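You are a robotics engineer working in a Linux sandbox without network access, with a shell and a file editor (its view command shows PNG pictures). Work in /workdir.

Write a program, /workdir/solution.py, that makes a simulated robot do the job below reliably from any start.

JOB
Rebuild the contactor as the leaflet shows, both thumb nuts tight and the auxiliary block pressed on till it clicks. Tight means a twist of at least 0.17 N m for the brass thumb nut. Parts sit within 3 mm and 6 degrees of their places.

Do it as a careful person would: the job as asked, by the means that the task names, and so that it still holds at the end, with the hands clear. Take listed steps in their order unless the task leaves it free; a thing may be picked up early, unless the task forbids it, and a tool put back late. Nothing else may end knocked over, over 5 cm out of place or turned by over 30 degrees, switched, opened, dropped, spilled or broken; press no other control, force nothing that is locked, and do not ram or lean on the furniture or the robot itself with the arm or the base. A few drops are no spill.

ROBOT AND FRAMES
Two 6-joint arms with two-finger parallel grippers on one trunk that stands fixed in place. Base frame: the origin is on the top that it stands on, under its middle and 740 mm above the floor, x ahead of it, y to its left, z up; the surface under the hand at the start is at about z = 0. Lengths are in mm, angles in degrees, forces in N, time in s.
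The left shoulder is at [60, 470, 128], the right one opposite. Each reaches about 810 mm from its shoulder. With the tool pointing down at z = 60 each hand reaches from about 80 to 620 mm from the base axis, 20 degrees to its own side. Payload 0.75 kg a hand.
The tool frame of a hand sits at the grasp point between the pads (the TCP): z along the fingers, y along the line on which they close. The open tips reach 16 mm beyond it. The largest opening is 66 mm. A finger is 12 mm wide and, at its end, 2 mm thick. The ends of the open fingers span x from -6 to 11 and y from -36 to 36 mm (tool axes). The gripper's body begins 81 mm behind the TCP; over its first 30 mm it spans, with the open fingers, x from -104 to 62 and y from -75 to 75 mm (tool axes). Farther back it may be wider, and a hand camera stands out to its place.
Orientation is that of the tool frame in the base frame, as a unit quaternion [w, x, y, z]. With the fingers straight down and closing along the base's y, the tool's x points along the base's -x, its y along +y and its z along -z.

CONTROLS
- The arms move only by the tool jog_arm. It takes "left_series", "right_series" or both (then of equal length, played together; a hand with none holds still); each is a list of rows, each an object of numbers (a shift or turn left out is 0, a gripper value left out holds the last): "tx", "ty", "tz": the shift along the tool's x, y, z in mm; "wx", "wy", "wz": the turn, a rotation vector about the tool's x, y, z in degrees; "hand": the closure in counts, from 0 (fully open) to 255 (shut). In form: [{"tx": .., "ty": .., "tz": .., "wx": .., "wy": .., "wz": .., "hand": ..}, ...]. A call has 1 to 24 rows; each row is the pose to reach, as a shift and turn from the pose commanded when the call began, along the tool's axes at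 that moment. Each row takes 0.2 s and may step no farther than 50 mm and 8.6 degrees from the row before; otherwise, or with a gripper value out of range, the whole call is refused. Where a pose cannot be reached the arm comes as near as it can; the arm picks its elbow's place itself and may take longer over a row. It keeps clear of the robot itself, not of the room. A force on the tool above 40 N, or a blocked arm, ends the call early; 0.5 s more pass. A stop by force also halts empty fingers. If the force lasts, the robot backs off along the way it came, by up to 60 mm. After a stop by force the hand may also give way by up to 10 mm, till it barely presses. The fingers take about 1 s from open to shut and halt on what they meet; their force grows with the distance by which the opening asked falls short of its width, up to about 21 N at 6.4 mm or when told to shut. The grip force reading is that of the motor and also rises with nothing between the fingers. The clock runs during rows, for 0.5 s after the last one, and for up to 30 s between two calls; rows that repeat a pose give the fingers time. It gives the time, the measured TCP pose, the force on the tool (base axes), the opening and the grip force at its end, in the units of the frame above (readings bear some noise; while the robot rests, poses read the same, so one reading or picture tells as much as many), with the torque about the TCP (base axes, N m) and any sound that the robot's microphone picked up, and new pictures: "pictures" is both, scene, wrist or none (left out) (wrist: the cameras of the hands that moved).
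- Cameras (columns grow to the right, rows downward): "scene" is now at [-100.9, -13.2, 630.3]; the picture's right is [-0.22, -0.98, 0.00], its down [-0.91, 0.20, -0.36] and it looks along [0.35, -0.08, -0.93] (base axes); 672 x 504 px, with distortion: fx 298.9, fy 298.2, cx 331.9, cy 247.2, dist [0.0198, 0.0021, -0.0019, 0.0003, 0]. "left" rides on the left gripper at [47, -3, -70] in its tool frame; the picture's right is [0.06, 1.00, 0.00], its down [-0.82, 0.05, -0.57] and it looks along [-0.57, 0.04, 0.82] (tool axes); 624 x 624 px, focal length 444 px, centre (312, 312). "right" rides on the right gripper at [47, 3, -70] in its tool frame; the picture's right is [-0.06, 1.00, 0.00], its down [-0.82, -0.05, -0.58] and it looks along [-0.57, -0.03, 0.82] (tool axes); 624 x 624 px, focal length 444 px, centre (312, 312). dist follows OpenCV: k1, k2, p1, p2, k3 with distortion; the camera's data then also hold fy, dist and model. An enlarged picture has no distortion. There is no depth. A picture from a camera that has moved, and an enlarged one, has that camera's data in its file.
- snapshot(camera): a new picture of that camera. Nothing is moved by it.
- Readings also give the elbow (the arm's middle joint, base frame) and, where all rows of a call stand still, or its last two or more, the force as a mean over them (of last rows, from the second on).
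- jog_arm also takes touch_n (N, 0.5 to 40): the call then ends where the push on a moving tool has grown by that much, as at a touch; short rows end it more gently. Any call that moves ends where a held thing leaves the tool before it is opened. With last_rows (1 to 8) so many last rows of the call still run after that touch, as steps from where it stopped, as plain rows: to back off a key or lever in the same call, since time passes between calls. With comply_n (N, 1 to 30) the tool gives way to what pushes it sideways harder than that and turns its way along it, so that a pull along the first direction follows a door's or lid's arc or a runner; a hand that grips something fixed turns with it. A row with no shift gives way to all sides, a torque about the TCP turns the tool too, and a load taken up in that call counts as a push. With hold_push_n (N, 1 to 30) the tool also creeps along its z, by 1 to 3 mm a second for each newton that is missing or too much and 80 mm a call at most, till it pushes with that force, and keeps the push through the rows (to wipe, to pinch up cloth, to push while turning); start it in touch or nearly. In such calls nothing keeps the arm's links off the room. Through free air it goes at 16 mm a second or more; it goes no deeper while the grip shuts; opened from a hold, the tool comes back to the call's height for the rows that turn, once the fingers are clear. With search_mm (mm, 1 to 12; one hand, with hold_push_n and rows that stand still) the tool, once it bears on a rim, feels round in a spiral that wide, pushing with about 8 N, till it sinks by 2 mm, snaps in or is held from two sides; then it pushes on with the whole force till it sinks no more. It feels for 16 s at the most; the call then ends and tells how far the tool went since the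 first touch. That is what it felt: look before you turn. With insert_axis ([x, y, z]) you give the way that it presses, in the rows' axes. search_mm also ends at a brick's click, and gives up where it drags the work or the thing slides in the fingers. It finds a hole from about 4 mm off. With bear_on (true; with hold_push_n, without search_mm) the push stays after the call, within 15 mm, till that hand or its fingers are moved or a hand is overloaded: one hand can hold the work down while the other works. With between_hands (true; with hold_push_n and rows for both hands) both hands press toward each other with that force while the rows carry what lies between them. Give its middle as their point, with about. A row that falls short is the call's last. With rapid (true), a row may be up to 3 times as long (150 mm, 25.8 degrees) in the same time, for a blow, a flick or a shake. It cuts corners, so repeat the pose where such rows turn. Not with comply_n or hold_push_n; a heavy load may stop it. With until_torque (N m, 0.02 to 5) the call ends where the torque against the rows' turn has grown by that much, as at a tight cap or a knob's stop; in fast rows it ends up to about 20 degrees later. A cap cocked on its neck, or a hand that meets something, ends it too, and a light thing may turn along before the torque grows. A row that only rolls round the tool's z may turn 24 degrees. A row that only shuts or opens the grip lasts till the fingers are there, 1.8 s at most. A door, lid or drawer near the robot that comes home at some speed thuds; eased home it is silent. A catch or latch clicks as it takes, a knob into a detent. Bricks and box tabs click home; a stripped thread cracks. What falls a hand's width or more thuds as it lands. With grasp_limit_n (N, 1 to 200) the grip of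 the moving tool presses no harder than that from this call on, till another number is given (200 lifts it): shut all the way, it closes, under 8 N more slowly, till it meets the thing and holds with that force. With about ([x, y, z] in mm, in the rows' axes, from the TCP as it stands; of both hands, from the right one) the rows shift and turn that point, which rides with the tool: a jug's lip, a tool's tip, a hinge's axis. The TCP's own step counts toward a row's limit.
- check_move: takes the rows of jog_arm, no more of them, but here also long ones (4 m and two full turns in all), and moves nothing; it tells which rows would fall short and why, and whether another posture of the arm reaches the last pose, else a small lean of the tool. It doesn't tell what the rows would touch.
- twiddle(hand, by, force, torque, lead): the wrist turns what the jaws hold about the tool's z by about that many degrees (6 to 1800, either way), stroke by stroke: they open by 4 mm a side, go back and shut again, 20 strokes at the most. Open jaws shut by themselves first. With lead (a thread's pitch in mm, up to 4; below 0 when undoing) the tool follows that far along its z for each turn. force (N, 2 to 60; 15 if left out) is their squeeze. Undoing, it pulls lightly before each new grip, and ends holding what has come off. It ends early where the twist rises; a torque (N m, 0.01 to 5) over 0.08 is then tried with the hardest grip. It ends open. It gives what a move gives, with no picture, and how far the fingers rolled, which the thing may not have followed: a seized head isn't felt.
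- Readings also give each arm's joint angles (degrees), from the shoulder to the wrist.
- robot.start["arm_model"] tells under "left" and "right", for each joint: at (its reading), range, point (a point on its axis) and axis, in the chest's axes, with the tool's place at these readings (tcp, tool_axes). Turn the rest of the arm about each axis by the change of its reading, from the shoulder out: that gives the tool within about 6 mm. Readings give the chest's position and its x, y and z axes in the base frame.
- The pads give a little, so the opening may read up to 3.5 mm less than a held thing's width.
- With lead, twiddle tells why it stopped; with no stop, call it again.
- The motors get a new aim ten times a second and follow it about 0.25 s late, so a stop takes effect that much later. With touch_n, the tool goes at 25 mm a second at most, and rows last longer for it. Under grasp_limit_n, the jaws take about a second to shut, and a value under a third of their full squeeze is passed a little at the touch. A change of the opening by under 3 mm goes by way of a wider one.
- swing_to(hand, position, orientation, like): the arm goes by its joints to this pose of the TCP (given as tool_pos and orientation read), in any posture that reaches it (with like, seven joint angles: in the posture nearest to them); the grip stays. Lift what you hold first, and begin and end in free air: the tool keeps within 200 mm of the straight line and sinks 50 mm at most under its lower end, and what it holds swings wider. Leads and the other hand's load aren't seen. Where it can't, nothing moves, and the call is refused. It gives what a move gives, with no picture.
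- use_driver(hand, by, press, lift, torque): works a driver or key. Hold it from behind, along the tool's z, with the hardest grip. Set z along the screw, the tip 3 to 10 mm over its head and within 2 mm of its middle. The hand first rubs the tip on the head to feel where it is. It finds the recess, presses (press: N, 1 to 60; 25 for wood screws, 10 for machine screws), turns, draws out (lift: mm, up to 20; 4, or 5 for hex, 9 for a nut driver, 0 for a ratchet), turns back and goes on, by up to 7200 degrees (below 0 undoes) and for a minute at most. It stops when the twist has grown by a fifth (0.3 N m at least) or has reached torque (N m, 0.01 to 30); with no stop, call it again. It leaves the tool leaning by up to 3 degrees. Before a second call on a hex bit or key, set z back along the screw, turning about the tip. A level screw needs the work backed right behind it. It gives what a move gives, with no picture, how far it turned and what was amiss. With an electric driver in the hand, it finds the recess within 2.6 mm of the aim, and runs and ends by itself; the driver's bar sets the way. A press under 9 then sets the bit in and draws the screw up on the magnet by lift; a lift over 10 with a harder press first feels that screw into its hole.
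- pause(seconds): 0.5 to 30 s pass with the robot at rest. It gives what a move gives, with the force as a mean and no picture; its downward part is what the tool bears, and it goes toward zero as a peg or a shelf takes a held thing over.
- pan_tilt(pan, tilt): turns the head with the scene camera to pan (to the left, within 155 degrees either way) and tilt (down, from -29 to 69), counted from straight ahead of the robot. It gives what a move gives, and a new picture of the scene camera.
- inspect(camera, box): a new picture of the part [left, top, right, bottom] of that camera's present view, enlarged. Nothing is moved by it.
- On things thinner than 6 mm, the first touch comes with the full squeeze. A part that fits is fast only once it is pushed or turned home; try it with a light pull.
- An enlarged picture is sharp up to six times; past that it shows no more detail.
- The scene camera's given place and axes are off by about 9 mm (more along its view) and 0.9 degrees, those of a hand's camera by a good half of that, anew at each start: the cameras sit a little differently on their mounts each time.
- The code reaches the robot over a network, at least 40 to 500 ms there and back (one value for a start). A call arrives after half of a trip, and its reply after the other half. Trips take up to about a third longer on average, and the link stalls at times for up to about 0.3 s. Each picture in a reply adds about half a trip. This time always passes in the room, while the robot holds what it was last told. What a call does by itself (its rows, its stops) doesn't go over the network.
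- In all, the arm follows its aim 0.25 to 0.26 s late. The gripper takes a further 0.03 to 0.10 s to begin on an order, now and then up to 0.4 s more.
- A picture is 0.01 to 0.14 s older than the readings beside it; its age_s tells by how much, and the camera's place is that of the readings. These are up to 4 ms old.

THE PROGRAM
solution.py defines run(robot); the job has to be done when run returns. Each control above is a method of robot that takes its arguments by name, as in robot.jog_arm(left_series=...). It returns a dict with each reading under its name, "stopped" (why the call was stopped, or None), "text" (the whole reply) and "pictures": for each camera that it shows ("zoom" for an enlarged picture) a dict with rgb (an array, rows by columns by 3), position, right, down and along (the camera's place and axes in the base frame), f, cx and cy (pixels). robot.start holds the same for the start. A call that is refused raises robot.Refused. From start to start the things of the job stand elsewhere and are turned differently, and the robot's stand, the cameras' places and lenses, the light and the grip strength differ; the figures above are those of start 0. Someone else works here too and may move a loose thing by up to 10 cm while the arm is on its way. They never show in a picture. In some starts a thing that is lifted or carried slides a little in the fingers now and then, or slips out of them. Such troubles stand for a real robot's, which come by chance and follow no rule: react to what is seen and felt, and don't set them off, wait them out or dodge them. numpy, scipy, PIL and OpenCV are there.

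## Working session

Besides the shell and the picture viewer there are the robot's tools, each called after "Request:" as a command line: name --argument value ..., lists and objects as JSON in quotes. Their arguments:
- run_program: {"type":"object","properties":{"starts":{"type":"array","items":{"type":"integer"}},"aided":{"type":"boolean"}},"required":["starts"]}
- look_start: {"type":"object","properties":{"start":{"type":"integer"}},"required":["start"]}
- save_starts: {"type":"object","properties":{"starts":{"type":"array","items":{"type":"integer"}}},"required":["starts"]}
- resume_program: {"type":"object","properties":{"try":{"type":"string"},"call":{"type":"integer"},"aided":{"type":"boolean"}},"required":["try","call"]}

Start 0 reads:
time: 0.0
left_tool_pos: [326.9, 133.5, 227.2]
left_orientation: [-0.006, 0.003, 1.0, 0.008]
left_contact_force: [-0.5, 0.0, -0.2]
left_moment: [-0.04, 0.0, 0.01]
left_width: 66.0
left_finger_force: 0.0
left_joint angles: [51.6, 15.0, 0.0, 70.4, 0.0, 95.9, 51.2]
left_elbow: [144.4, 364.5, 403.7]
right_tool_pos: [297.3, -191.5, 264.7]
right_orientation: [-0.006, -0.003, 1.0, -0.006]
right_contact_force: [-0.3, -0.8, 0.6]
right_moment: [-0.01, 0.04, -0.01]
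right_width: 66.1
right_finger_force: 0.0
right_joint angles: [49.5, 2.3, 0.0, 80.2, 0.1, 98.5, 49.1]
right_elbow: [107.6, -413.7, 423.0]
chest position: [0.0, -0.0, 127.8]
chest axes: [[1.0, 0.0004, 0.0], [-0.0004, 1.0, 0.0], [0.0, 0.0, 1.0]]
head pan, tilt: [-12.6, 68.8]
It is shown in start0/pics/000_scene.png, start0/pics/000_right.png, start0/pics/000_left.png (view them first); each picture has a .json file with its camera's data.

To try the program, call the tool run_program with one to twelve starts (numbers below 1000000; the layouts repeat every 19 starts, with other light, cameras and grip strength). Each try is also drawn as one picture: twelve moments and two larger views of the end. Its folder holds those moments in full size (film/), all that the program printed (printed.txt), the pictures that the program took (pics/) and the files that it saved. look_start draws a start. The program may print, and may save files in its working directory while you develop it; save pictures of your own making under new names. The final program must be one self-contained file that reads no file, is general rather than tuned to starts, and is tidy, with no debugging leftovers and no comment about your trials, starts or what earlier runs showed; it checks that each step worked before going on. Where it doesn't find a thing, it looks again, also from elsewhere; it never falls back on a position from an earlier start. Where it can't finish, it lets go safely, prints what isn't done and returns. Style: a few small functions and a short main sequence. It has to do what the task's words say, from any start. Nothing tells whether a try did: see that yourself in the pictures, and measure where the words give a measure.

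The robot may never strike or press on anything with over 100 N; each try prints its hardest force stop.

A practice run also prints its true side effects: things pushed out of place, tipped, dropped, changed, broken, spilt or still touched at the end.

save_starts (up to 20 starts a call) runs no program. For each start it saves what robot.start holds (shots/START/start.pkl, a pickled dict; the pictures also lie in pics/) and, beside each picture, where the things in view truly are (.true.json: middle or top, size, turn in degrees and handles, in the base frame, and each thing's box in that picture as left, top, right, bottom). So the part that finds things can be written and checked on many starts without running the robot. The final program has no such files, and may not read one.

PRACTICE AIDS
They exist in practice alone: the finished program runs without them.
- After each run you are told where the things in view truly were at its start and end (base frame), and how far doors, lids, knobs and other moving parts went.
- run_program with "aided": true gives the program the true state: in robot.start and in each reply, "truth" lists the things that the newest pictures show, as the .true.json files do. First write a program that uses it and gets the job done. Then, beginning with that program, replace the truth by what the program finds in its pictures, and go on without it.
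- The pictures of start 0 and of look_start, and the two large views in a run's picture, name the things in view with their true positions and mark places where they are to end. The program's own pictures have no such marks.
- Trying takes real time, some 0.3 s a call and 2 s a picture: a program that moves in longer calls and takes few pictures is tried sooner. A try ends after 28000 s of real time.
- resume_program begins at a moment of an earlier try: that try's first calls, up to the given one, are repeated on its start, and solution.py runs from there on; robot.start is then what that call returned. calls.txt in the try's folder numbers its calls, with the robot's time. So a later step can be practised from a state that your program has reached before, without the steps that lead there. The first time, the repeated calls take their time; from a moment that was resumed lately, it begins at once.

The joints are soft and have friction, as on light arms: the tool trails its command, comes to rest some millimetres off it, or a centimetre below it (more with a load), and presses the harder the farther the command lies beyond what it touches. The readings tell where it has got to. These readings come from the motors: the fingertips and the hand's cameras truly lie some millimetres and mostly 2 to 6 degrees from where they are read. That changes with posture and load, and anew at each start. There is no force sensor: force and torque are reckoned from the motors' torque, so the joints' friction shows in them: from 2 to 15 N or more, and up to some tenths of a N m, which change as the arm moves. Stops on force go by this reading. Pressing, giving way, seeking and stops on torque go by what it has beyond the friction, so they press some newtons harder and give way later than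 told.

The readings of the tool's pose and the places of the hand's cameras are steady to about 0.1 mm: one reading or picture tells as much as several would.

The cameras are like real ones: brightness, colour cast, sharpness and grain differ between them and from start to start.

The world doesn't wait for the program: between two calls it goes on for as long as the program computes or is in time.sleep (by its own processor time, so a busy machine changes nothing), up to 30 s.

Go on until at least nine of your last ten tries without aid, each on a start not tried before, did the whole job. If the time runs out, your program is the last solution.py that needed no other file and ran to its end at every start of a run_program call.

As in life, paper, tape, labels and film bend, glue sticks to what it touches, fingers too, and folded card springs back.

```bash
cd /workdir; ls -laR . | head -50; cat start0/pics/*.json; nproc; free -g; python3 -c "import cv2, scipy, numpy; print(cv2.__version__, scipy.__version__, numpy.__version__)"
```

```text
.:
total 16
drwxr-xr-x  4 agent agent 4096 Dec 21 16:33 .
drwxr-xr-x 22 root  root  4096 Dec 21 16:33 ..
drwxr-xr-x  2 agent agent 4096 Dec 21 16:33 pics
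drwxr-xr-x  3 agent agent 4096 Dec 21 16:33 start0

./pics:
total 8
drwxr-xr-x 2 agent agent 4096 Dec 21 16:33 .
drwxr-xr-x 4 agent agent 4096 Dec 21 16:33 ..

./start0:
total 12
drwxr-xr-x 3 agent agent 4096 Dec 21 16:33 .
drwxr-xr-x 4 agent agent 4096 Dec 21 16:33 ..
drwxr-xr-x 2 agent agent 4096 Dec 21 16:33 pics

./start0/pics:
total 1272
drwxr-xr-x 2 agent agent   4096 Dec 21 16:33 .
drwxr-xr-x 3 agent agent   4096 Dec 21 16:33 ..
-rw-r--r-- 1 agent agent    195 Jan  1  1970 000_left.json
-rw-r--r-- 1 agent agent 370685 Jan  1  1970 000_left.png
-rw-r--r-- 1 agent agent    198 Jan  1  1970 000_right.json
-rw-r--r-- 1 agent agent 449589 Jan  1  1970 000_right.png
-rw-r--r-- 1 agent agent    273 Jan  1  1970 000_scene.json
-rw-r--r-- 1 agent agent 458685 Jan  1  1970 000_scene.png
{"position": [279.9, 130.2, 298.1], "right": [-0.0524, 0.9985, 0.0169], "down": [0.8238, 0.0336, 0.5658], "along": [0.5645, 0.0436, -0.8243], "f": 444.1, "cx": 312.0, "cy": 312.0, "age_s": 0.043}{"position": [249.5, -189.1, 336.0], "right": [0.0542, 0.9985, -0.0131], "down": [0.8235, -0.0374, 0.5659], "along": [0.5646, -0.0414, -0.8244], "f": 444.1, "cx": 312.0, "cy": 312.0, "age_s": 0.042}{"position": [-100.9, -13.2, 630.3], "right": [-0.2175, -0.9761, 0.0], "down": [-0.9097, 0.2027, -0.3624], "along": [0.3537, -0.0788, -0.932], "f": 298.9, "cx": 331.9, "cy": 247.2, "fy": 298.2, "dist": [0.0198, 0.0021, -0.0019, 0.0003, 0], "model": "radial", "age_s": 0.02}2
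               total        used        free      shared  buff/cache   available
Mem:               3           0           3           0           0           3
Swap:              0           0           0
4.12.0 1.16.1 2.3.5
```

View /workdir/start0/pics/000_scene.png

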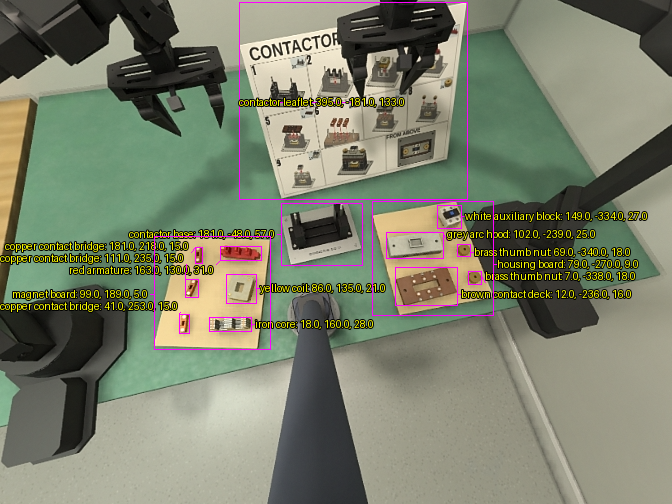

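View /workdir/start0/pics/000_right.png

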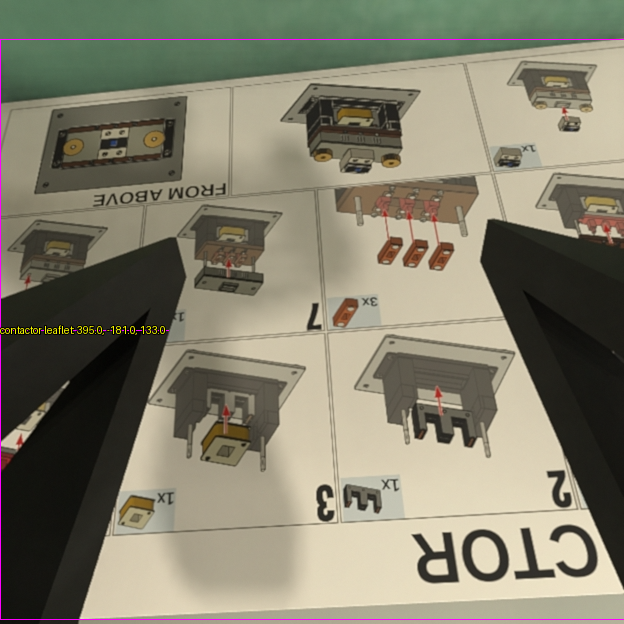

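View /workdir/start0/pics/000_left.png

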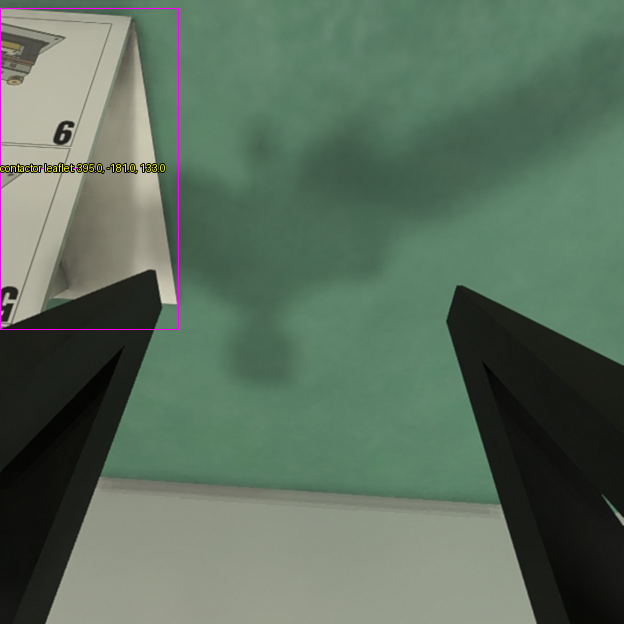

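Request:
save_starts --starts '[0,1,2,3,4,5,6,7,8,9,10,11,12,13,14,15,16,17,18]'

```text
shots/0: start.pkl, pics/000_scene.true.json, pics/000_right.true.json, pics/000_left.true.json
shots/1: start.pkl, pics/000_scene.true.json, pics/000_right.true.json, pics/000_left.true.json
shots/2: start.pkl, pics/000_scene.true.json, pics/000_right.true.json, pics/000_left.true.json
shots/3: start.pkl, pics/000_scene.true.json, pics/000_right.true.json, pics/000_left.true.json
shots/4: start.pkl, pics/000_scene.true.json, pics/000_right.true.json, pics/000_left.true.json
shots/5: start.pkl, pics/000_scene.true.json, pics/000_right.true.json, pics/000_left.true.json
shots/6: start.pkl, pics/000_scene.true.json, pics/000_right.true.json, pics/000_left.true.json
shots/7: start.pkl, pics/000_scene.true.json, pics/000_right.true.json, pics/000_left.true.json
shots/8: start.pkl, pics/000_scene.true.json, pics/000_right.true.json, pics/000_left.true.json
shots/9: start.pkl, pics/000_scene.true.json, pics/000_right.true.json, pics/000_left.true.json
shots/10: start.pkl, pics/000_scene.true.json, pics/000_right.true.json, pics/000_left.true.json
shots/11: start.pkl, pics/000_scene.true.json, pics/000_right.true.json, pics/000_left.true.json
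shots/12: start.pkl, pics/000_scene.true.json, pics/000_right.true.json, pics/000_left.true.json
shots/13: start.pkl, pics/000_scene.true.json, pics/000_right.true.json, pics/000_left.true.json
shots/14: start.pkl, pics/000_scene.true.json, pics/000_right.true.json, pics/000_left.true.json
shots/15: start.pkl, pics/000_scene.true.json, pics/000_right.true.json, pics/000_left.true.json
shots/16: start.pkl, pics/000_scene.true.json, pics/000_right.true.json, pics/000_left.true.json
shots/17: start.pkl, pics/000_scene.true.json, pics/000_right.true.json, pics/000_left.true.json
shots/18: start.pkl, pics/000_scene.true.json, pics/000_right.true.json, pics/000_left.true.json
```

```bash
cd /workdir; ls -R shots/0; cat shots/0/pics/000_scene.true.json; echo; python3 -c "
import pickle
d=pickle.load(open('shots/0/start.pkl','rb'))
for k,v in d.items():
    if k=='pictures':
        for c,p in v.items(): print(c,{a:(b if a!='rgb' else b.shape) for a,b in p.items()})
    else: print(k,':',v)
"
python3 -c "
from PIL import Image
ims=[Image.open(f'shots/{i}/pics/000_scene.png') for i in range(19)]
for n,(a,b) in enumerate([(0,6),(6,12),(12,19)]):
    W=Image.new('RGB',(672*3,504*3 if b-a>6 else 504*2))
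    for k,im in enumerate(ims[a:b]): W.paste(im,(672*(k%3),504*(k//3)))
    W.save(f'/tmp/m{n}.png')
"
```

```text
shots/0:
pics
start.pkl

shots/0/pics:
000_left.json
000_left.png
000_left.true.json
000_right.json
000_right.png
000_right.true.json
000_scene.json
000_scene.png
000_scene.true.json
{"time_s": 0.0, "things": [{"name": "contactor base", "centre": [181.0, -48.0, 57.0], "size": [160.0, 120.0, 113.0], "yaw": -88.0, "tilt": 0, "foot_top_z": [0.0, 113.0], "box": [281, 203, 362, 265]}, {"name": "iron core", "centre": [18.0, 160.0, 28.0], "size": [66.0, 18.0, 36.0], "yaw": -98.0, "tilt": 0, "foot_top_z": [10.0, 46.0], "box": [209, 317, 251, 331]}, {"name": "yellow coil", "centre": [86.0, 135.0, 21.0], "size": [45.0, 48.0, 22.0], "yaw": -112.0, "tilt": 0, "foot_top_z": [10.0, 32.0], "box": [226, 274, 256, 303]}, {"name": "red armature", "centre": [163.0, 130.0, 31.0], "size": [82.0, 22.0, 42.0], "yaw": -108.0, "tilt": 0, "foot_top_z": [10.0, 52.0], "box": [220, 246, 261, 260]}, {"name": "brown contact deck", "centre": [12.0, -236.0, 16.0], "size": [112.0, 56.0, 12.0], "yaw": -89.0, "tilt": 0, "foot_top_z": [10.0, 22.0], "box": [395, 267, 457, 305]}, {"name": "grey arc hood", "centre": [102.0, -239.0, 25.0], "size": [112.0, 43.0, 29.0], "yaw": -96.0, "tilt": 0, "foot_top_z": [10.0, 39.0], "box": [386, 232, 443, 258]}, {"name": "copper contact bridge", "centre": [41.0, 253.0, 15.0], "size": [11.0, 34.0, 9.0], "yaw": -99.0, "tilt": 0, "foot_top_z": [10.0, 19.0], "box": [179, 314, 189, 333]}, {"name": "copper contact bridge", "centre": [111.0, 235.0, 15.0], "size": [11.0, 34.0, 9.0], "yaw": -116.0, "tilt": 0, "foot_top_z": [10.0, 19.0], "box": [185, 279, 198, 297]}, {"name": "copper contact bridge", "centre": [181.0, 218.0, 15.0], "size": [11.0, 34.0, 9.0], "yaw": -95.0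, "tilt": 0, "foot_top_z": [10.0, 19.0], "box": [195, 247, 202, 263]}, {"name": "brass thumb nut", "centre": [7.0, -338.0, 18.0], "size": [24.0, 24.0, 15.0], "yaw": -92.0, "tilt": 0, "foot_top_z": [10.0, 25.0], "box": [468, 271, 481, 284]}, {"name": "brass thumb nut", "centre": [69.0, -340.0, 18.0], "size": [24.0, 24.0, 15.0], "yaw": -92.0, "tilt": 0, "foot_top_z": [10.0, 25.0], "box": [457, 244, 470, 256]}, {"name": "white auxiliary block", "centre": [149.0, -334.0, 27.0], "size": [32.0, 42.0, 32.0], "yaw": -84.0, "tilt": 0, "foot_top_z": [11.0, 43.0], "box": [437, 205, 461, 228]}, {"name": "contactor leaflet", "centre": [395.0, -181.0, 133.0], "size": [420.0, 193.0, 265.0], "yaw": -87.0, "tilt": 0, "foot_top_z": [0.0, 265.0], "box": [239, 2, 467, 199]}, {"name": "magnet board", "centre": [99.0, 189.0, 5.0], "size": [200.0, 230.0, 10.0], "yaw": -104.0, "tilt": 0, "foot_top_z": [0.0, 10.0], "box": [154, 236, 270, 349]}, {"name": "housing board", "centre": [79.0, -270.0, 9.0], "size": [200.0, 230.0, 18.0], "yaw": -92.0, "tilt": 0, "foot_top_z": [0.0, 18.0], "box": [372, 201, 493, 315]}]}
stopped : None
text : time: 0.0
left_tool_pos: [326.9, 133.5, 227.2]
left_orientation: [-0.006, 0.003, 1.0, 0.008]
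left_contact_force: [-0.5, 0.0, -0.2]
left_moment: [-0.04, 0.0, 0.01]
left_width: 66.0
left_finger_force: 0.0
left_joint angles: [51.6, 15.0, 0.0, 70.4, 0.0, 95.9, 51.2]
left_elbow: [144.4, 364.5, 403.7]
right_tool_pos: [297.3, -191.5, 264.7]
right_orientation: [-0.006, -0.003, 1.0, -0.006]
right_contact_force: [-0.3, -0.8, 0.6]
right_moment: [-0.01, 0.04, -0.01]
right_width: 66.1
right_finger_force: 0.0
right_joint angles: [49.5, 2.3, 0.0, 80.2, 0.1, 98.5, 49.1]
right_elbow: [107.6, -413.7, 423.0]
chest position: [0.0, -0.0, 127.8]
chest axes: [[1.0, 0.0004, 0.0], [-0.0004, 1.0, 0.0], [0.0, 0.0, 1.0]]
head pan, tilt: [-12.6, 68.8]
time : 0.0
left_tool_pos : [326.9, 133.5, 227.2]
left_orientation : [-0.006, 0.003, 1.0, 0.008]
left_contact_force : [-0.5, 0.0, -0.2]
left_moment : [-0.04, 0.0, 0.01]
left_width : 66.0
left_finger_force : 0.0
left_joint angles : [51.6, 15.0, 0.0, 70.4, 0.0, 95.9, 51.2]
left_elbow : [144.4, 364.5, 403.7]
right_tool_pos : [297.3, -191.5, 264.7]
right_orientation : [-0.006, -0.003, 1.0, -0.006]
right_contact_force : [-0.3, -0.8, 0.6]
right_moment : [-0.01, 0.04, -0.01]
right_width : 66.1
right_finger_force : 0.0
right_joint angles : [49.5, 2.3, 0.0, 80.2, 0.1, 98.5, 49.1]
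right_elbow : [107.6, -413.7, 423.0]
chest position : [0.0, -0.0, 127.8]
chest axes : [[1.0, 0.0004, 0.0], [-0.0004, 1.0, 0.0], [0.0, 0.0, 1.0]]
head pan, tilt : [-12.6, 68.8]
scene {'position': array([-100.9,  -13.2,  630.3]), 'right': array([-0.2175, -0.9761,  0.    ]), 'down': array([-0.9097,  0.2027, -0.3624]), 'along': array([ 0.3537, -0.0788, -0.932 ]), 'f': 298.9, 'cx': 331.9, 'cy': 247.2, 'fy': 298.2, 'dist': array([ 0.0198,  0.0021, -0.0019,  0.0003,  0.    ]), 'model': 'radial', 'age_s': 0.02, 'rgb': (504, 672, 3)}
right {'position': array([ 249.5, -189.1,  336. ]), 'right': array([ 0.0542,  0.9985, -0.0131]), 'down': array([ 0.8235, -0.0374,  0.5659]), 'along': array([ 0.5646, -0.0414, -0.8244]), 'f': 444.1, 'cx': 312.0, 'cy': 312.0, 'age_s': 0.042, 'rgb': (624, 624, 3)}
left {'position': array([279.9, 130.2, 298.1]), 'right': array([-0.0524,  0.9985,  0.0169]), 'down': array([0.8238, 0.0336, 0.5658]), 'along': array([ 0.5645,  0.0436, -0.8243]), 'f': 444.1, 'cx': 312.0, 'cy': 312.0, 'age_s': 0.043, 'rgb': (624, 624, 3)}
arm_model : {'left': {'at': [51.6, 14.95, 0.0, 70.38, 0.02, 95.89, 51.17], 'range': [[-175.0, 175.0], [-104.0, 70.0], [0.0, 0.0], [2.0, 178.0], [-175.0, 175.0], [-105.0, 126.0], [-175.0, 175.0]], 'point': [[60.0, 470.0, -48.0], [60.0, 470.0, 0.0], [60.0, 470.0, 0.0], [143.8, 364.3, 274.5], [267.6, 208.0, 290.8], [329.6, 129.9, 299.0], [328.1, 131.7, 194.2]], 'axis': [[0.0, 0.0, -1.0], [0.7837, 0.6212, 0.0], [0.0, 0.0, 0.0], [0.7837, 0.6212, 0.0], [-0.6191, 0.7811, -0.0815], [0.7837, 0.6212, -0.0003], [0.0135, -0.0165, 0.9998]], 'slides': [False, False, False, False, False, False, False], 'tcp': [326.9, 133.2, 99.3], 'tool_axes': [[-0.9999, 0.0066, 0.0128], [0.0068, 0.9998, 0.0164], [-0.0127, 0.0164, -0.9998]]}, 'right': {'at': [49.48, 2.29, 0.0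, 80.23, 0.11, 98.48, 49.11], 'range': [[-175.0, 175.0], [-104.0, 70.0], [0.0, 0.0], [2.0, 178.0], [-175.0, 175.0], [-105.0, 126.0], [-175.0, 175.0]], 'point': [[60.0, -470.0, -48.0], [60.0, -470.0, 0.0], [60.0, -470.0, 0.0], [106.4, -415.7, 297.4], [235.3, -264.9, 323.5], [299.7, -189.6, 336.5], [298.3, -190.8, 231.8]], 'axis': [[0.0, 0.0, 1.0], [-0.7602, 0.6497, 0.0], [0.0, 0.0, 0.0], [-0.7602, 0.6497, 0.0], [0.6442, 0.7537, 0.1302], [-0.7604, 0.6495, 0.0019], [-0.0128, -0.0121, -0.9998]], 'slides': [False, False, False, False, False, False, False], 'tcp': [297.2, -192.0, 136.8], 'tool_axes': [[-0.9999, -0.0059, 0.0121], [-0.006, 0.9999, -0.012], [-0.012, -0.012, -0.9999]]}}
```

View /tmp/m0.png

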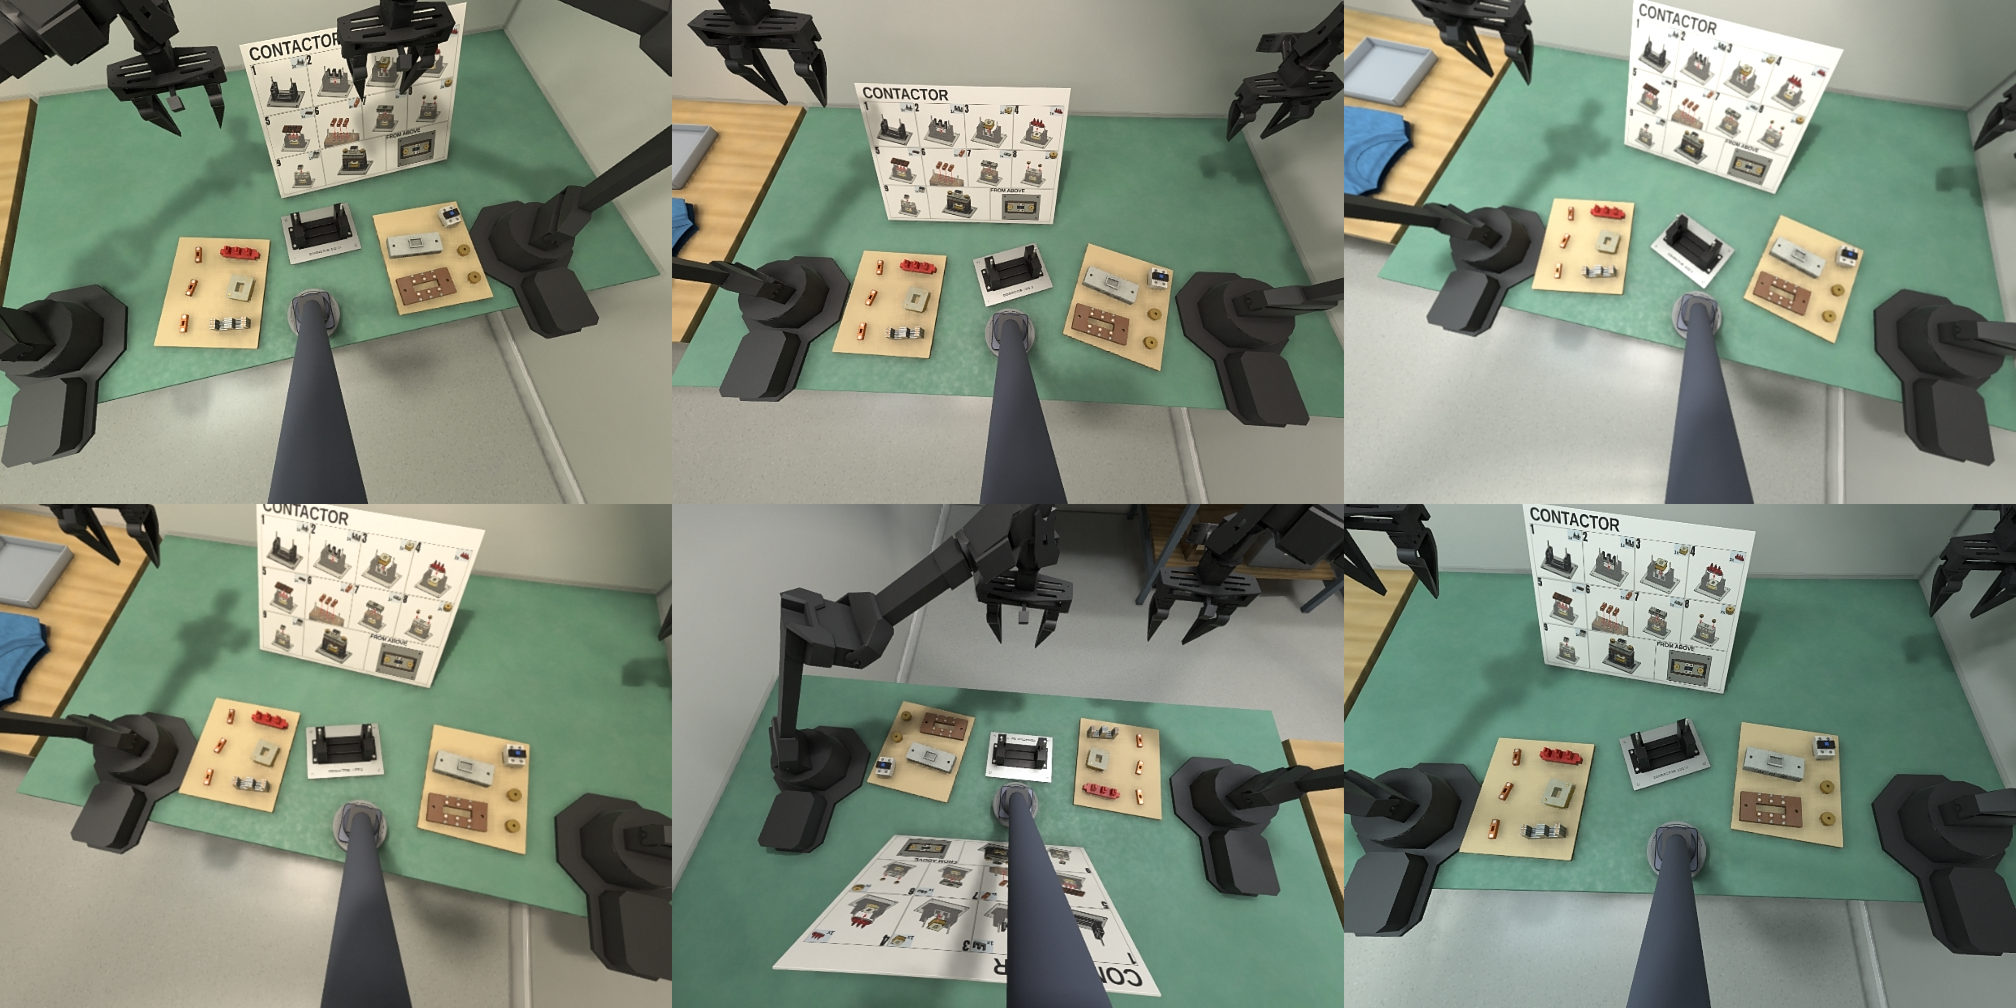

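View /tmp/m1.png

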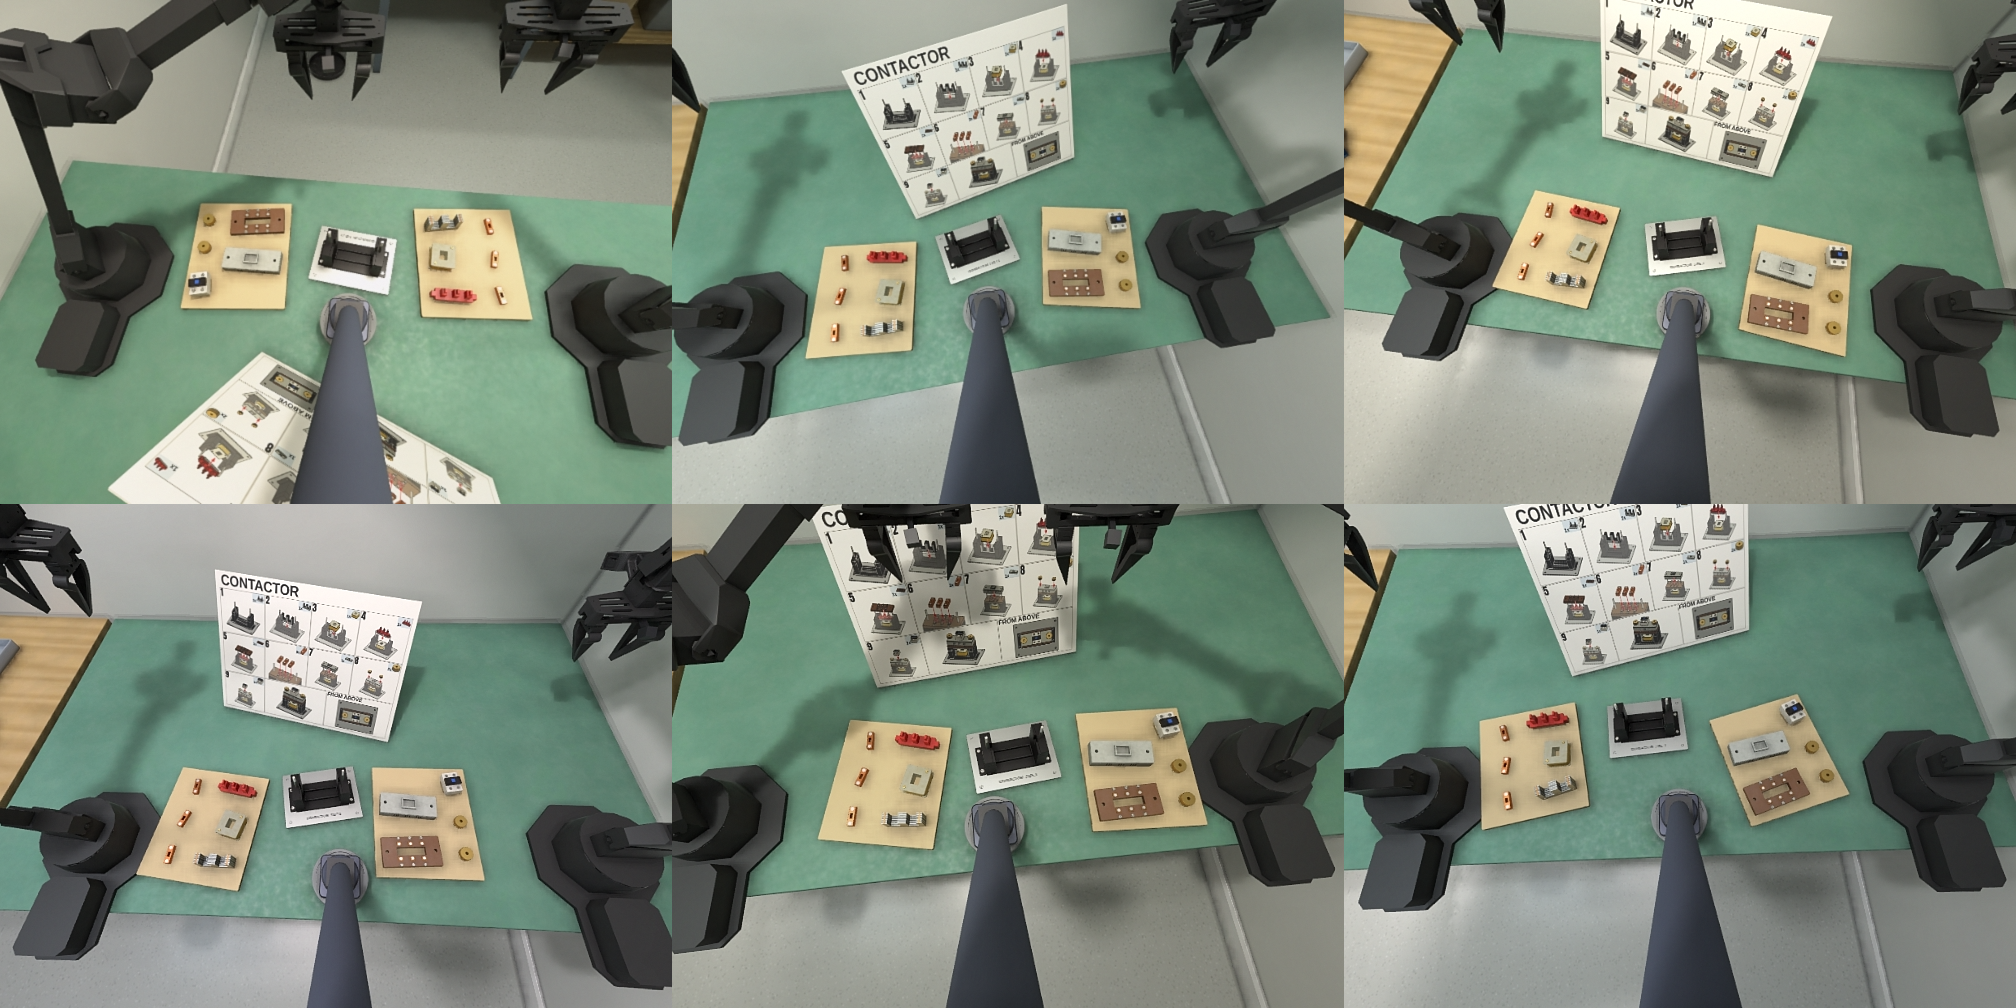

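View /tmp/m2.png

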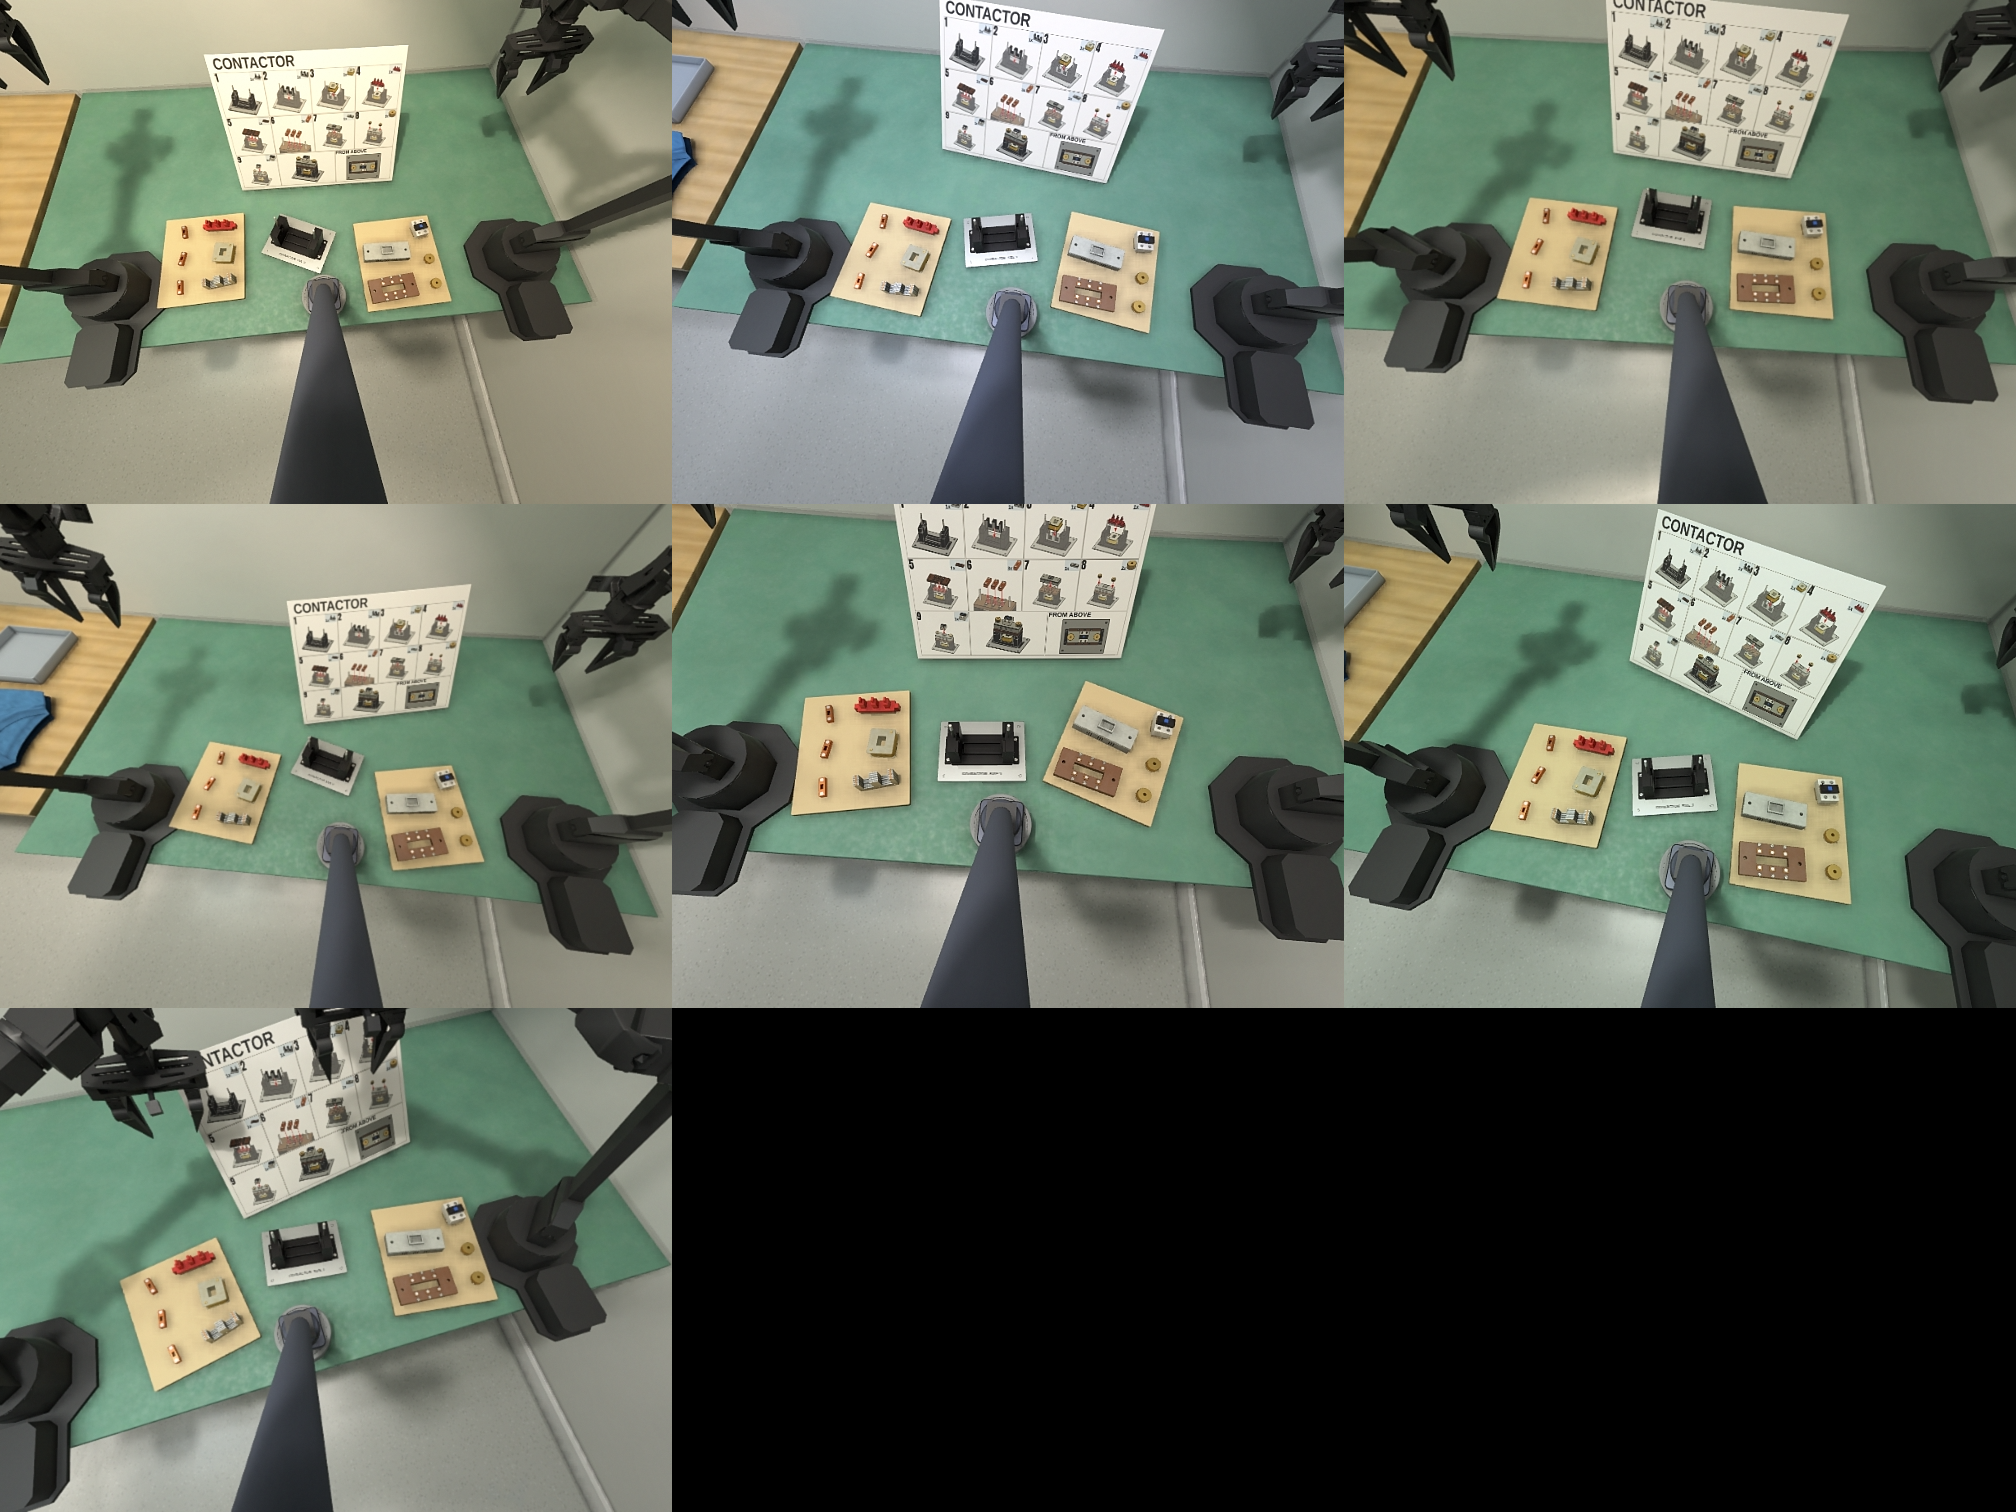

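```bash
cd /workdir; python3 -c "
import json,pickle
for i in range(19):
    t=json.load(open(f'shots/{i}/pics/000_scene.true.json'))['things']
    d=pickle.load(open(f'shots/{i}/start.pkl','rb'))
    s=' '.join('%s(%d,%d|%d)'%(x['name'].split()[-1][:4],x['centre'][0],x['centre'][1],x['yaw']) for x in t)
    print(i,s)
    print('    L',d['left_tool_pos'],'R',d['right_tool_pos'],d['head pan, tilt'],d['pictures']['scene']['position'],d['pictures']['scene']['f'],d['pictures']['left']['f'], d['arm_model']['left']['point'][1],d['chest position'], set(tuple(x['size']) for x in t if 'base' in x['name'] or 'core' in x['name']))
"

```

```text
0 base(181,-48|-88) core(18,160|-98) coil(86,135|-112) arma(163,130|-108) deck(12,-236|-89) hood(102,-239|-96) brid(41,253|-99) brid(111,235|-116) brid(181,218|-95) nut(7,-338|-92) nut(69,-340|-92) bloc(149,-334|-84) leaf(395,-181|-87) boar(99,189|-104) boar(79,-270|-92)
    L [326.9, 133.5, 227.2] R [297.3, -191.5, 264.7] [-12.6, 68.8] [-100.9  -13.2  630.3] 298.9 444.1 [60.0, 470.0, 0.0] [0.0, -0.0, 127.8] {(66.0, 18.0, 36.0), (160.0, 120.0, 113.0)}
1 base(142,-1|-71) core(-7,213|-86) coil(65,204|-100) arma(141,215|-96) deck(32,-191|-106) hood(117,-220|-113) brid(-4,309|-87) brid(68,307|-104) brid(140,305|-83) nut(-3,-287|-109) nut(56,-307|-109) bloc(134,-325|-101) leaf(372,110|-89) boar(66,259|-92) boar(86,-243|-109)
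    L [323.6, 356.9, 311.8] R [394.9, -470.1, 202.5] [3.0, 63.5] [-91.9   3.6 636.1] 282.7 444.1 [60.0, 470.0, 0.0] [0.2, -0.0, 128.0] {(66.0, 18.0, 36.0), (160.0, 120.0, 113.0)}
2 base(155,38|-117) core(48,224|-75) coil(120,228|-89) arma(193,253|-85) deck(92,-171|-102) hood(179,-194|-109) brid(32,319|-76) brid(103,330|-93) brid(174,342|-72) nut(64,-269|-105) nut(123,-285|-105) bloc(203,-298|-97) boar(111,283|-81) boar(149,-219|-105) leaf(473,58|-99)
    L [293.7, 401.7, 280.1] R [394.7, -470.4, 201.7] [12.9, 68.5] [-100.6   13.6  630.6] 283.6 444.1 [60.0, 470.0, 0.0] [-0.0, -0.0, 128.0] {(66.0, 18.0, 36.0), (160.0, 120.0, 113.0)}
3 base(158,60|-75) core(40,226|-84) coil(112,219|-98) arma(188,231|-94) deck(70,-180|-90) hood(160,-185|-97) brid(41,322|-85) brid(113,322|-102) brid(185,321|-81) nut(63,-282|-93) nut(125,-285|-93) bloc(205,-281|-85) boar(113,274|-90) boar(136,-216|-93) leaf(461,98|-95)
    L [295.8, 424.5, 301.9] R [394.6, -470.1, 202.1] [11.2, 68.6] [-100.3   11.8  630.5] 323.5 444.1 [60.0, 470.0, 0.0] [0.1, 0.1, 128.0] {(66.0, 18.0, 36.0), (160.0, 120.0, 113.0)}
4 base(126,-4|90) core(199,-203|91) coil(128,-190|77) arma(51,-196|81) deck(187,195|84) hood(98,210|77) brid(191,-299|90) brid(119,-293|73) brid(47,-286|94) nut(205,295|81) nut(144,305|81) bloc(64,311|89) boar(123,-245|85) boar(125,238|81)
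    L [287.3, 13.9, 225.3] R [324.6, -263.9, 228.8] [5.7, 68.8] [-99.8   6.1 630.2] 263.6 444.1 [60.0, 470.0, 0.0] [-0.1, 0.1, 128.1] {(66.0, 18.0, 36.0), (160.0, 120.0, 113.0)}
5 base(198,31|-70) core(29,235|-87) coil(100,224|-101) arma(177,233|-97) deck(83,-172|-95) hood(172,-185|-102) brid(34,331|-88) brid(106,327|-105) brid(177,323|-84) nut(66,-273|-98) nut(128,-282|-98) bloc(208,-286|-90) boar(103,279|-93) leaf(479,94|-100) boar(146,-214|-98)
    L [288.5, 361.7, 315.1] R [394.7, -469.7, 201.9] [1.5, 64.3] [-93.    1.8 635.2] 330.3 444.1 [60.0, 470.0, 0.0] [0.0, 0.0, 128.0] {(66.0, 18.0, 36.0), (160.0, 120.0, 113.0)}
6 base(131,0|84) core(218,-173|100) coil(146,-172|86) arma(71,-191|90) deck(191,207|98) hood(102,198|91) brid(226,-269|99) brid(154,-275|82) brid(82,-280|103) nut(184,309|95) nut(122,303|95) bloc(43,287|103) boar(150,-227|94) boar(121,232|95)
    L [346.2, 67.5, 226.3] R [374.7, -247.5, 228.7] [6.0, 67.7] [-98.2   6.5 631.5] 318.9 444.1 [60.0, 470.0, 0.0] [0.0, 0.0, 128.1] {(66.0, 18.0, 36.0), (160.0, 120.0, 113.0)}
7 base(149,7|-78) core(3,207|-90) coil(74,193|-104) arma(151,199|-100) deck(34,-187|-99) hood(122,-205|-106) brid(13,302|-91) brid(84,295|-108) brid(156,289|-87) nut(11,-287|-102) nut(72,-299|-102) bloc(152,-307|-94) boar(80,248|-96) boar(94,-232|-102) leaf(391,-41|-75)
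    L [335.3, 410.9, 282.3] R [394.6, -470.5, 201.9] [-9.3, 68.8] [-100.2   -9.9  630.3] 290.3 444.1 [60.0, 470.0, 0.0] [-0.1, 0.0, 128.0] {(66.0, 18.0, 36.0), (160.0, 120.0, 113.0)}
8 base(150,15|-76) core(38,236|-90) coil(109,222|-104) arma(186,228|-100) deck(27,-182|-94) hood(116,-193|-101) brid(47,332|-91) brid(119,325|-108) brid(191,318|-87) nut(13,-283|-97) nut(74,-290|-97) bloc(155,-292|-89) boar(114,277|-96) leaf(471,26|-99) boar(91,-222|-97)
    L [376.4, 393.3, 258.7] R [394.7, -470.3, 202.1] [6.8, 68.8] [-99.9   7.2 630.3] 317.1 444.1 [60.0, 470.0, 0.0] [-0.2, 0.1, 128.0] {(66.0, 18.0, 36.0), (160.0, 120.0, 113.0)}
9 base(168,44|-80) core(23,234|-91) coil(94,218|-105) arma(171,222|-101) deck(55,-135|-87) hood(145,-134|-94) brid(35,329|-92) brid(106,321|-109) brid(178,312|-88) nut(54,-237|-90) nut(116,-236|-90) bloc(196,-228|-82) boar(101,273|-97) leaf(450,78|-103)
    L [348.5, 440.9, 327.5] R [394.8, -469.9, 202.2] [0.7, 60.1] [-87.1   1.  640.4] 316.2 444.1 [60.0, 470.0, 0.0] [0.1, 0.1, 128.1] {(66.0, 18.0, 36.0), (160.0, 120.0, 113.0)}
10 base(134,-46|-84) core(28,152|-95) coil(97,131|-109) arma(174,130|-105) deck(22,-239|-89) hood(112,-242|-96) brid(46,246|-96) brid(116,232|-113) brid(187,219|-92) nut(16,-340|-92) nut(78,-343|-92) bloc(158,-338|-84) leaf(427,14|-84) boar(89,-273|-92) boar(107,185|-101)
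    L [346.8, 66.0, 249.5] R [309.8, -170.6, 254.8] [-7.0, 68.4] [-99.3  -7.5 630.7] 355.5 444.1 [60.0, 470.0, 0.0] [0.1, 0.3, 128.0] {(66.0, 18.0, 36.0), (160.0, 120.0, 113.0)}
11 base(193,61|-85) core(63,229|-73) coil(135,236|-87) arma(208,263|-83) deck(45,-185|-71) hood(132,-161|-78) brid(45,323|-74) brid(116,337|-91) brid(187,351|-70) nut(71,-284|-74) nut(131,-267|-74) bloc(205,-238|-66) boar(125,290|-79) boar(119,-198|-74)
    L [326.2, 475.8, 262.8] R [394.4, -469.2, 201.7] [-1.8, 68.8] [-99.4  -1.9 630.3] 325.9 444.1 [60.0, 470.0, 0.0] [0.1, 0.0, 128.0] {(66.0, 18.0, 36.0), (160.0, 120.0, 113.0)}
12 base(151,51|-116) core(61,240|-83) coil(133,235|-97) arma(209,249|-93) deck(8,-165|-85) hood(98,-163|-92) brid(59,336|-84) brid(131,338|-101) brid(203,339|-80) nut(9,-267|-88) nut(71,-266|-88) bloc(150,-255|-80) boar(132,290|-89)
    L [361.5, 465.6, 314.8] R [394.4, -469.9, 202.1] [-4.9, 68.8] [-99.6  -5.1 630.2] 262.9 444.1 [60.0, 470.0, 0.0] [0.1, 0.0, 127.9] {(66.0, 18.0, 36.0), (160.0, 120.0, 113.0)}
13 base(165,46|-78) core(21,233|-90) coil(92,219|-104) arma(169,225|-100) deck(63,-153|-95) hood(152,-166|-102) brid(30,329|-91) brid(102,322|-108) brid(174,315|-87) nut(46,-253|-98) nut(107,-262|-98) bloc(188,-266|-90) boar(125,-194|-98)
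    L [317.2, 477.5, 350.1] R [394.7, -468.9, 202.2] [6.6, 68.8] [-99.9   7.  630.2] 300.2 444.1 [60.0, 470.0, 0.0] [0.1, -0.1, 127.9] {(66.0, 18.0, 36.0), (160.0, 120.0, 113.0)}
14 base(200,38|-98) core(35,225|-88) coil(107,213|-102) arma(183,221|-98) deck(49,-156|-90) hood(139,-160|-97) brid(42,321|-89) brid(114,316|-106) brid(186,311|-85) nut(42,-258|-93) nut(104,-261|-93) bloc(185,-256|-85) boar(111,268|-94) boar(115,-191|-93)
    L [259.2, 378.3, 315.7] R [394.6, -469.7, 201.8] [3.3, 68.8] [-99.6   3.5 630.3] 313.2 444.1 [60.0, 470.0, 0.0] [0.1, -0.0, 128.0] {(66.0, 18.0, 36.0), (160.0, 120.0, 113.0)}
15 base(203,46|-107) core(39,244|-90) coil(110,229|-104) arma(187,234|-100) deck(24,-174|-77) hood(112,-157|-84) brid(50,339|-91) brid(121,331|-108) brid(193,323|-87) nut(40,-274|-80) nut(101,-263|-80) bloc(178,-241|-72) boar(116,284|-96) leaf(463,-57|-77)
    L [329.5, 482.0, 303.9] R [394.8, -469.3, 202.3] [5.1, 61.9] [-89.9   6.3 638. ] 262.5 444.1 [60.0, 470.0, 0.0] [0.1, -0.1, 127.9] {(66.0, 18.0, 36.0), (160.0, 120.0, 113.0)}
16 base(140,44|-86) core(62,219|-75) coil(134,224|-89) arma(207,249|-85) deck(109,-149|-108) hood(193,-180|-115) brid(47,313|-76) brid(118,325|-93) brid(189,337|-72) nut(71,-244|-111) nut(130,-265|-111) bloc(207,-286|-103) boar(125,278|-81) boar(162,-203|-111)
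    L [268.8, 377.9, 340.4] R [394.7, -469.4, 202.1] [3.7, 68.6] [-99.4   3.9 630.4] 353.9 444.1 [60.0, 470.0, 0.0] [0.1, -0.0, 127.7] {(66.0, 18.0, 36.0), (160.0, 120.0, 113.0)}
17 base(159,58|-75) core(55,220|-83) coil(127,214|-97) arma(203,228|-93) deck(46,-136|-85) hood(136,-134|-92) brid(53,316|-84) brid(125,317|-101) brid(197,318|-80) nut(47,-238|-88) nut(109,-237|-88) bloc(189,-226|-80) boar(126,269|-89)
    L [335.9, 397.0, 309.8] R [394.4, -470.4, 201.7] [10.9, 63.0] [-92.3  13.  636.7] 344.3 444.1 [60.0, 470.0, 0.0] [0.1, 0.0, 127.9] {(66.0, 18.0, 36.0), (160.0, 120.0, 113.0)}
18 base(164,-40|-96) core(52,137|-72) coil(124,145|-86) arma(195,173|-82) deck(26,-247|-94) hood(115,-258|-101) brid(32,230|-73) brid(102,245|-90) brid(173,260|-69) nut(11,-348|-97) nut(73,-355|-97) bloc(153,-357|-89) leaf(413,-122|-78) boar(112,198|-78) boar(90,-287|-97)
    L [335.2, 109.6, 226.9] R [308.3, -174.5, 290.4] [-16.5, 67.6] [-97.6 -18.5 624.5] 342.7 444.1 [60.0, 470.0, 0.0] [-0.1, 0.1, 127.8] {(66.0, 18.0, 36.0), (160.0, 120.0, 113.0)}
```

```bash
cd /workdir; cat > solution.py <<'EOF'
import os
def run(robot):
    print(os.getcwd(), os.listdir('.'))
    print([a for a in dir(robot) if not a.startswith('_')])
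    for box in ([240,50,350,130],[330,60,440,140],[240,110,350,190],[330,110,440,190],[270,150,400,230], [305,215,395,275],[200,200,290,270],[190,260,280,330],[395,220,490,290],[380,270,480,340]):
        r=robot.inspect(camera='scene',box=box)
        p=r['pictures']['zoom']
        print({a:(b if a!='rgb' else b.shape) for a,b in p.items()})
    print(r['text'])
EOF
```

```text
(no output)
```

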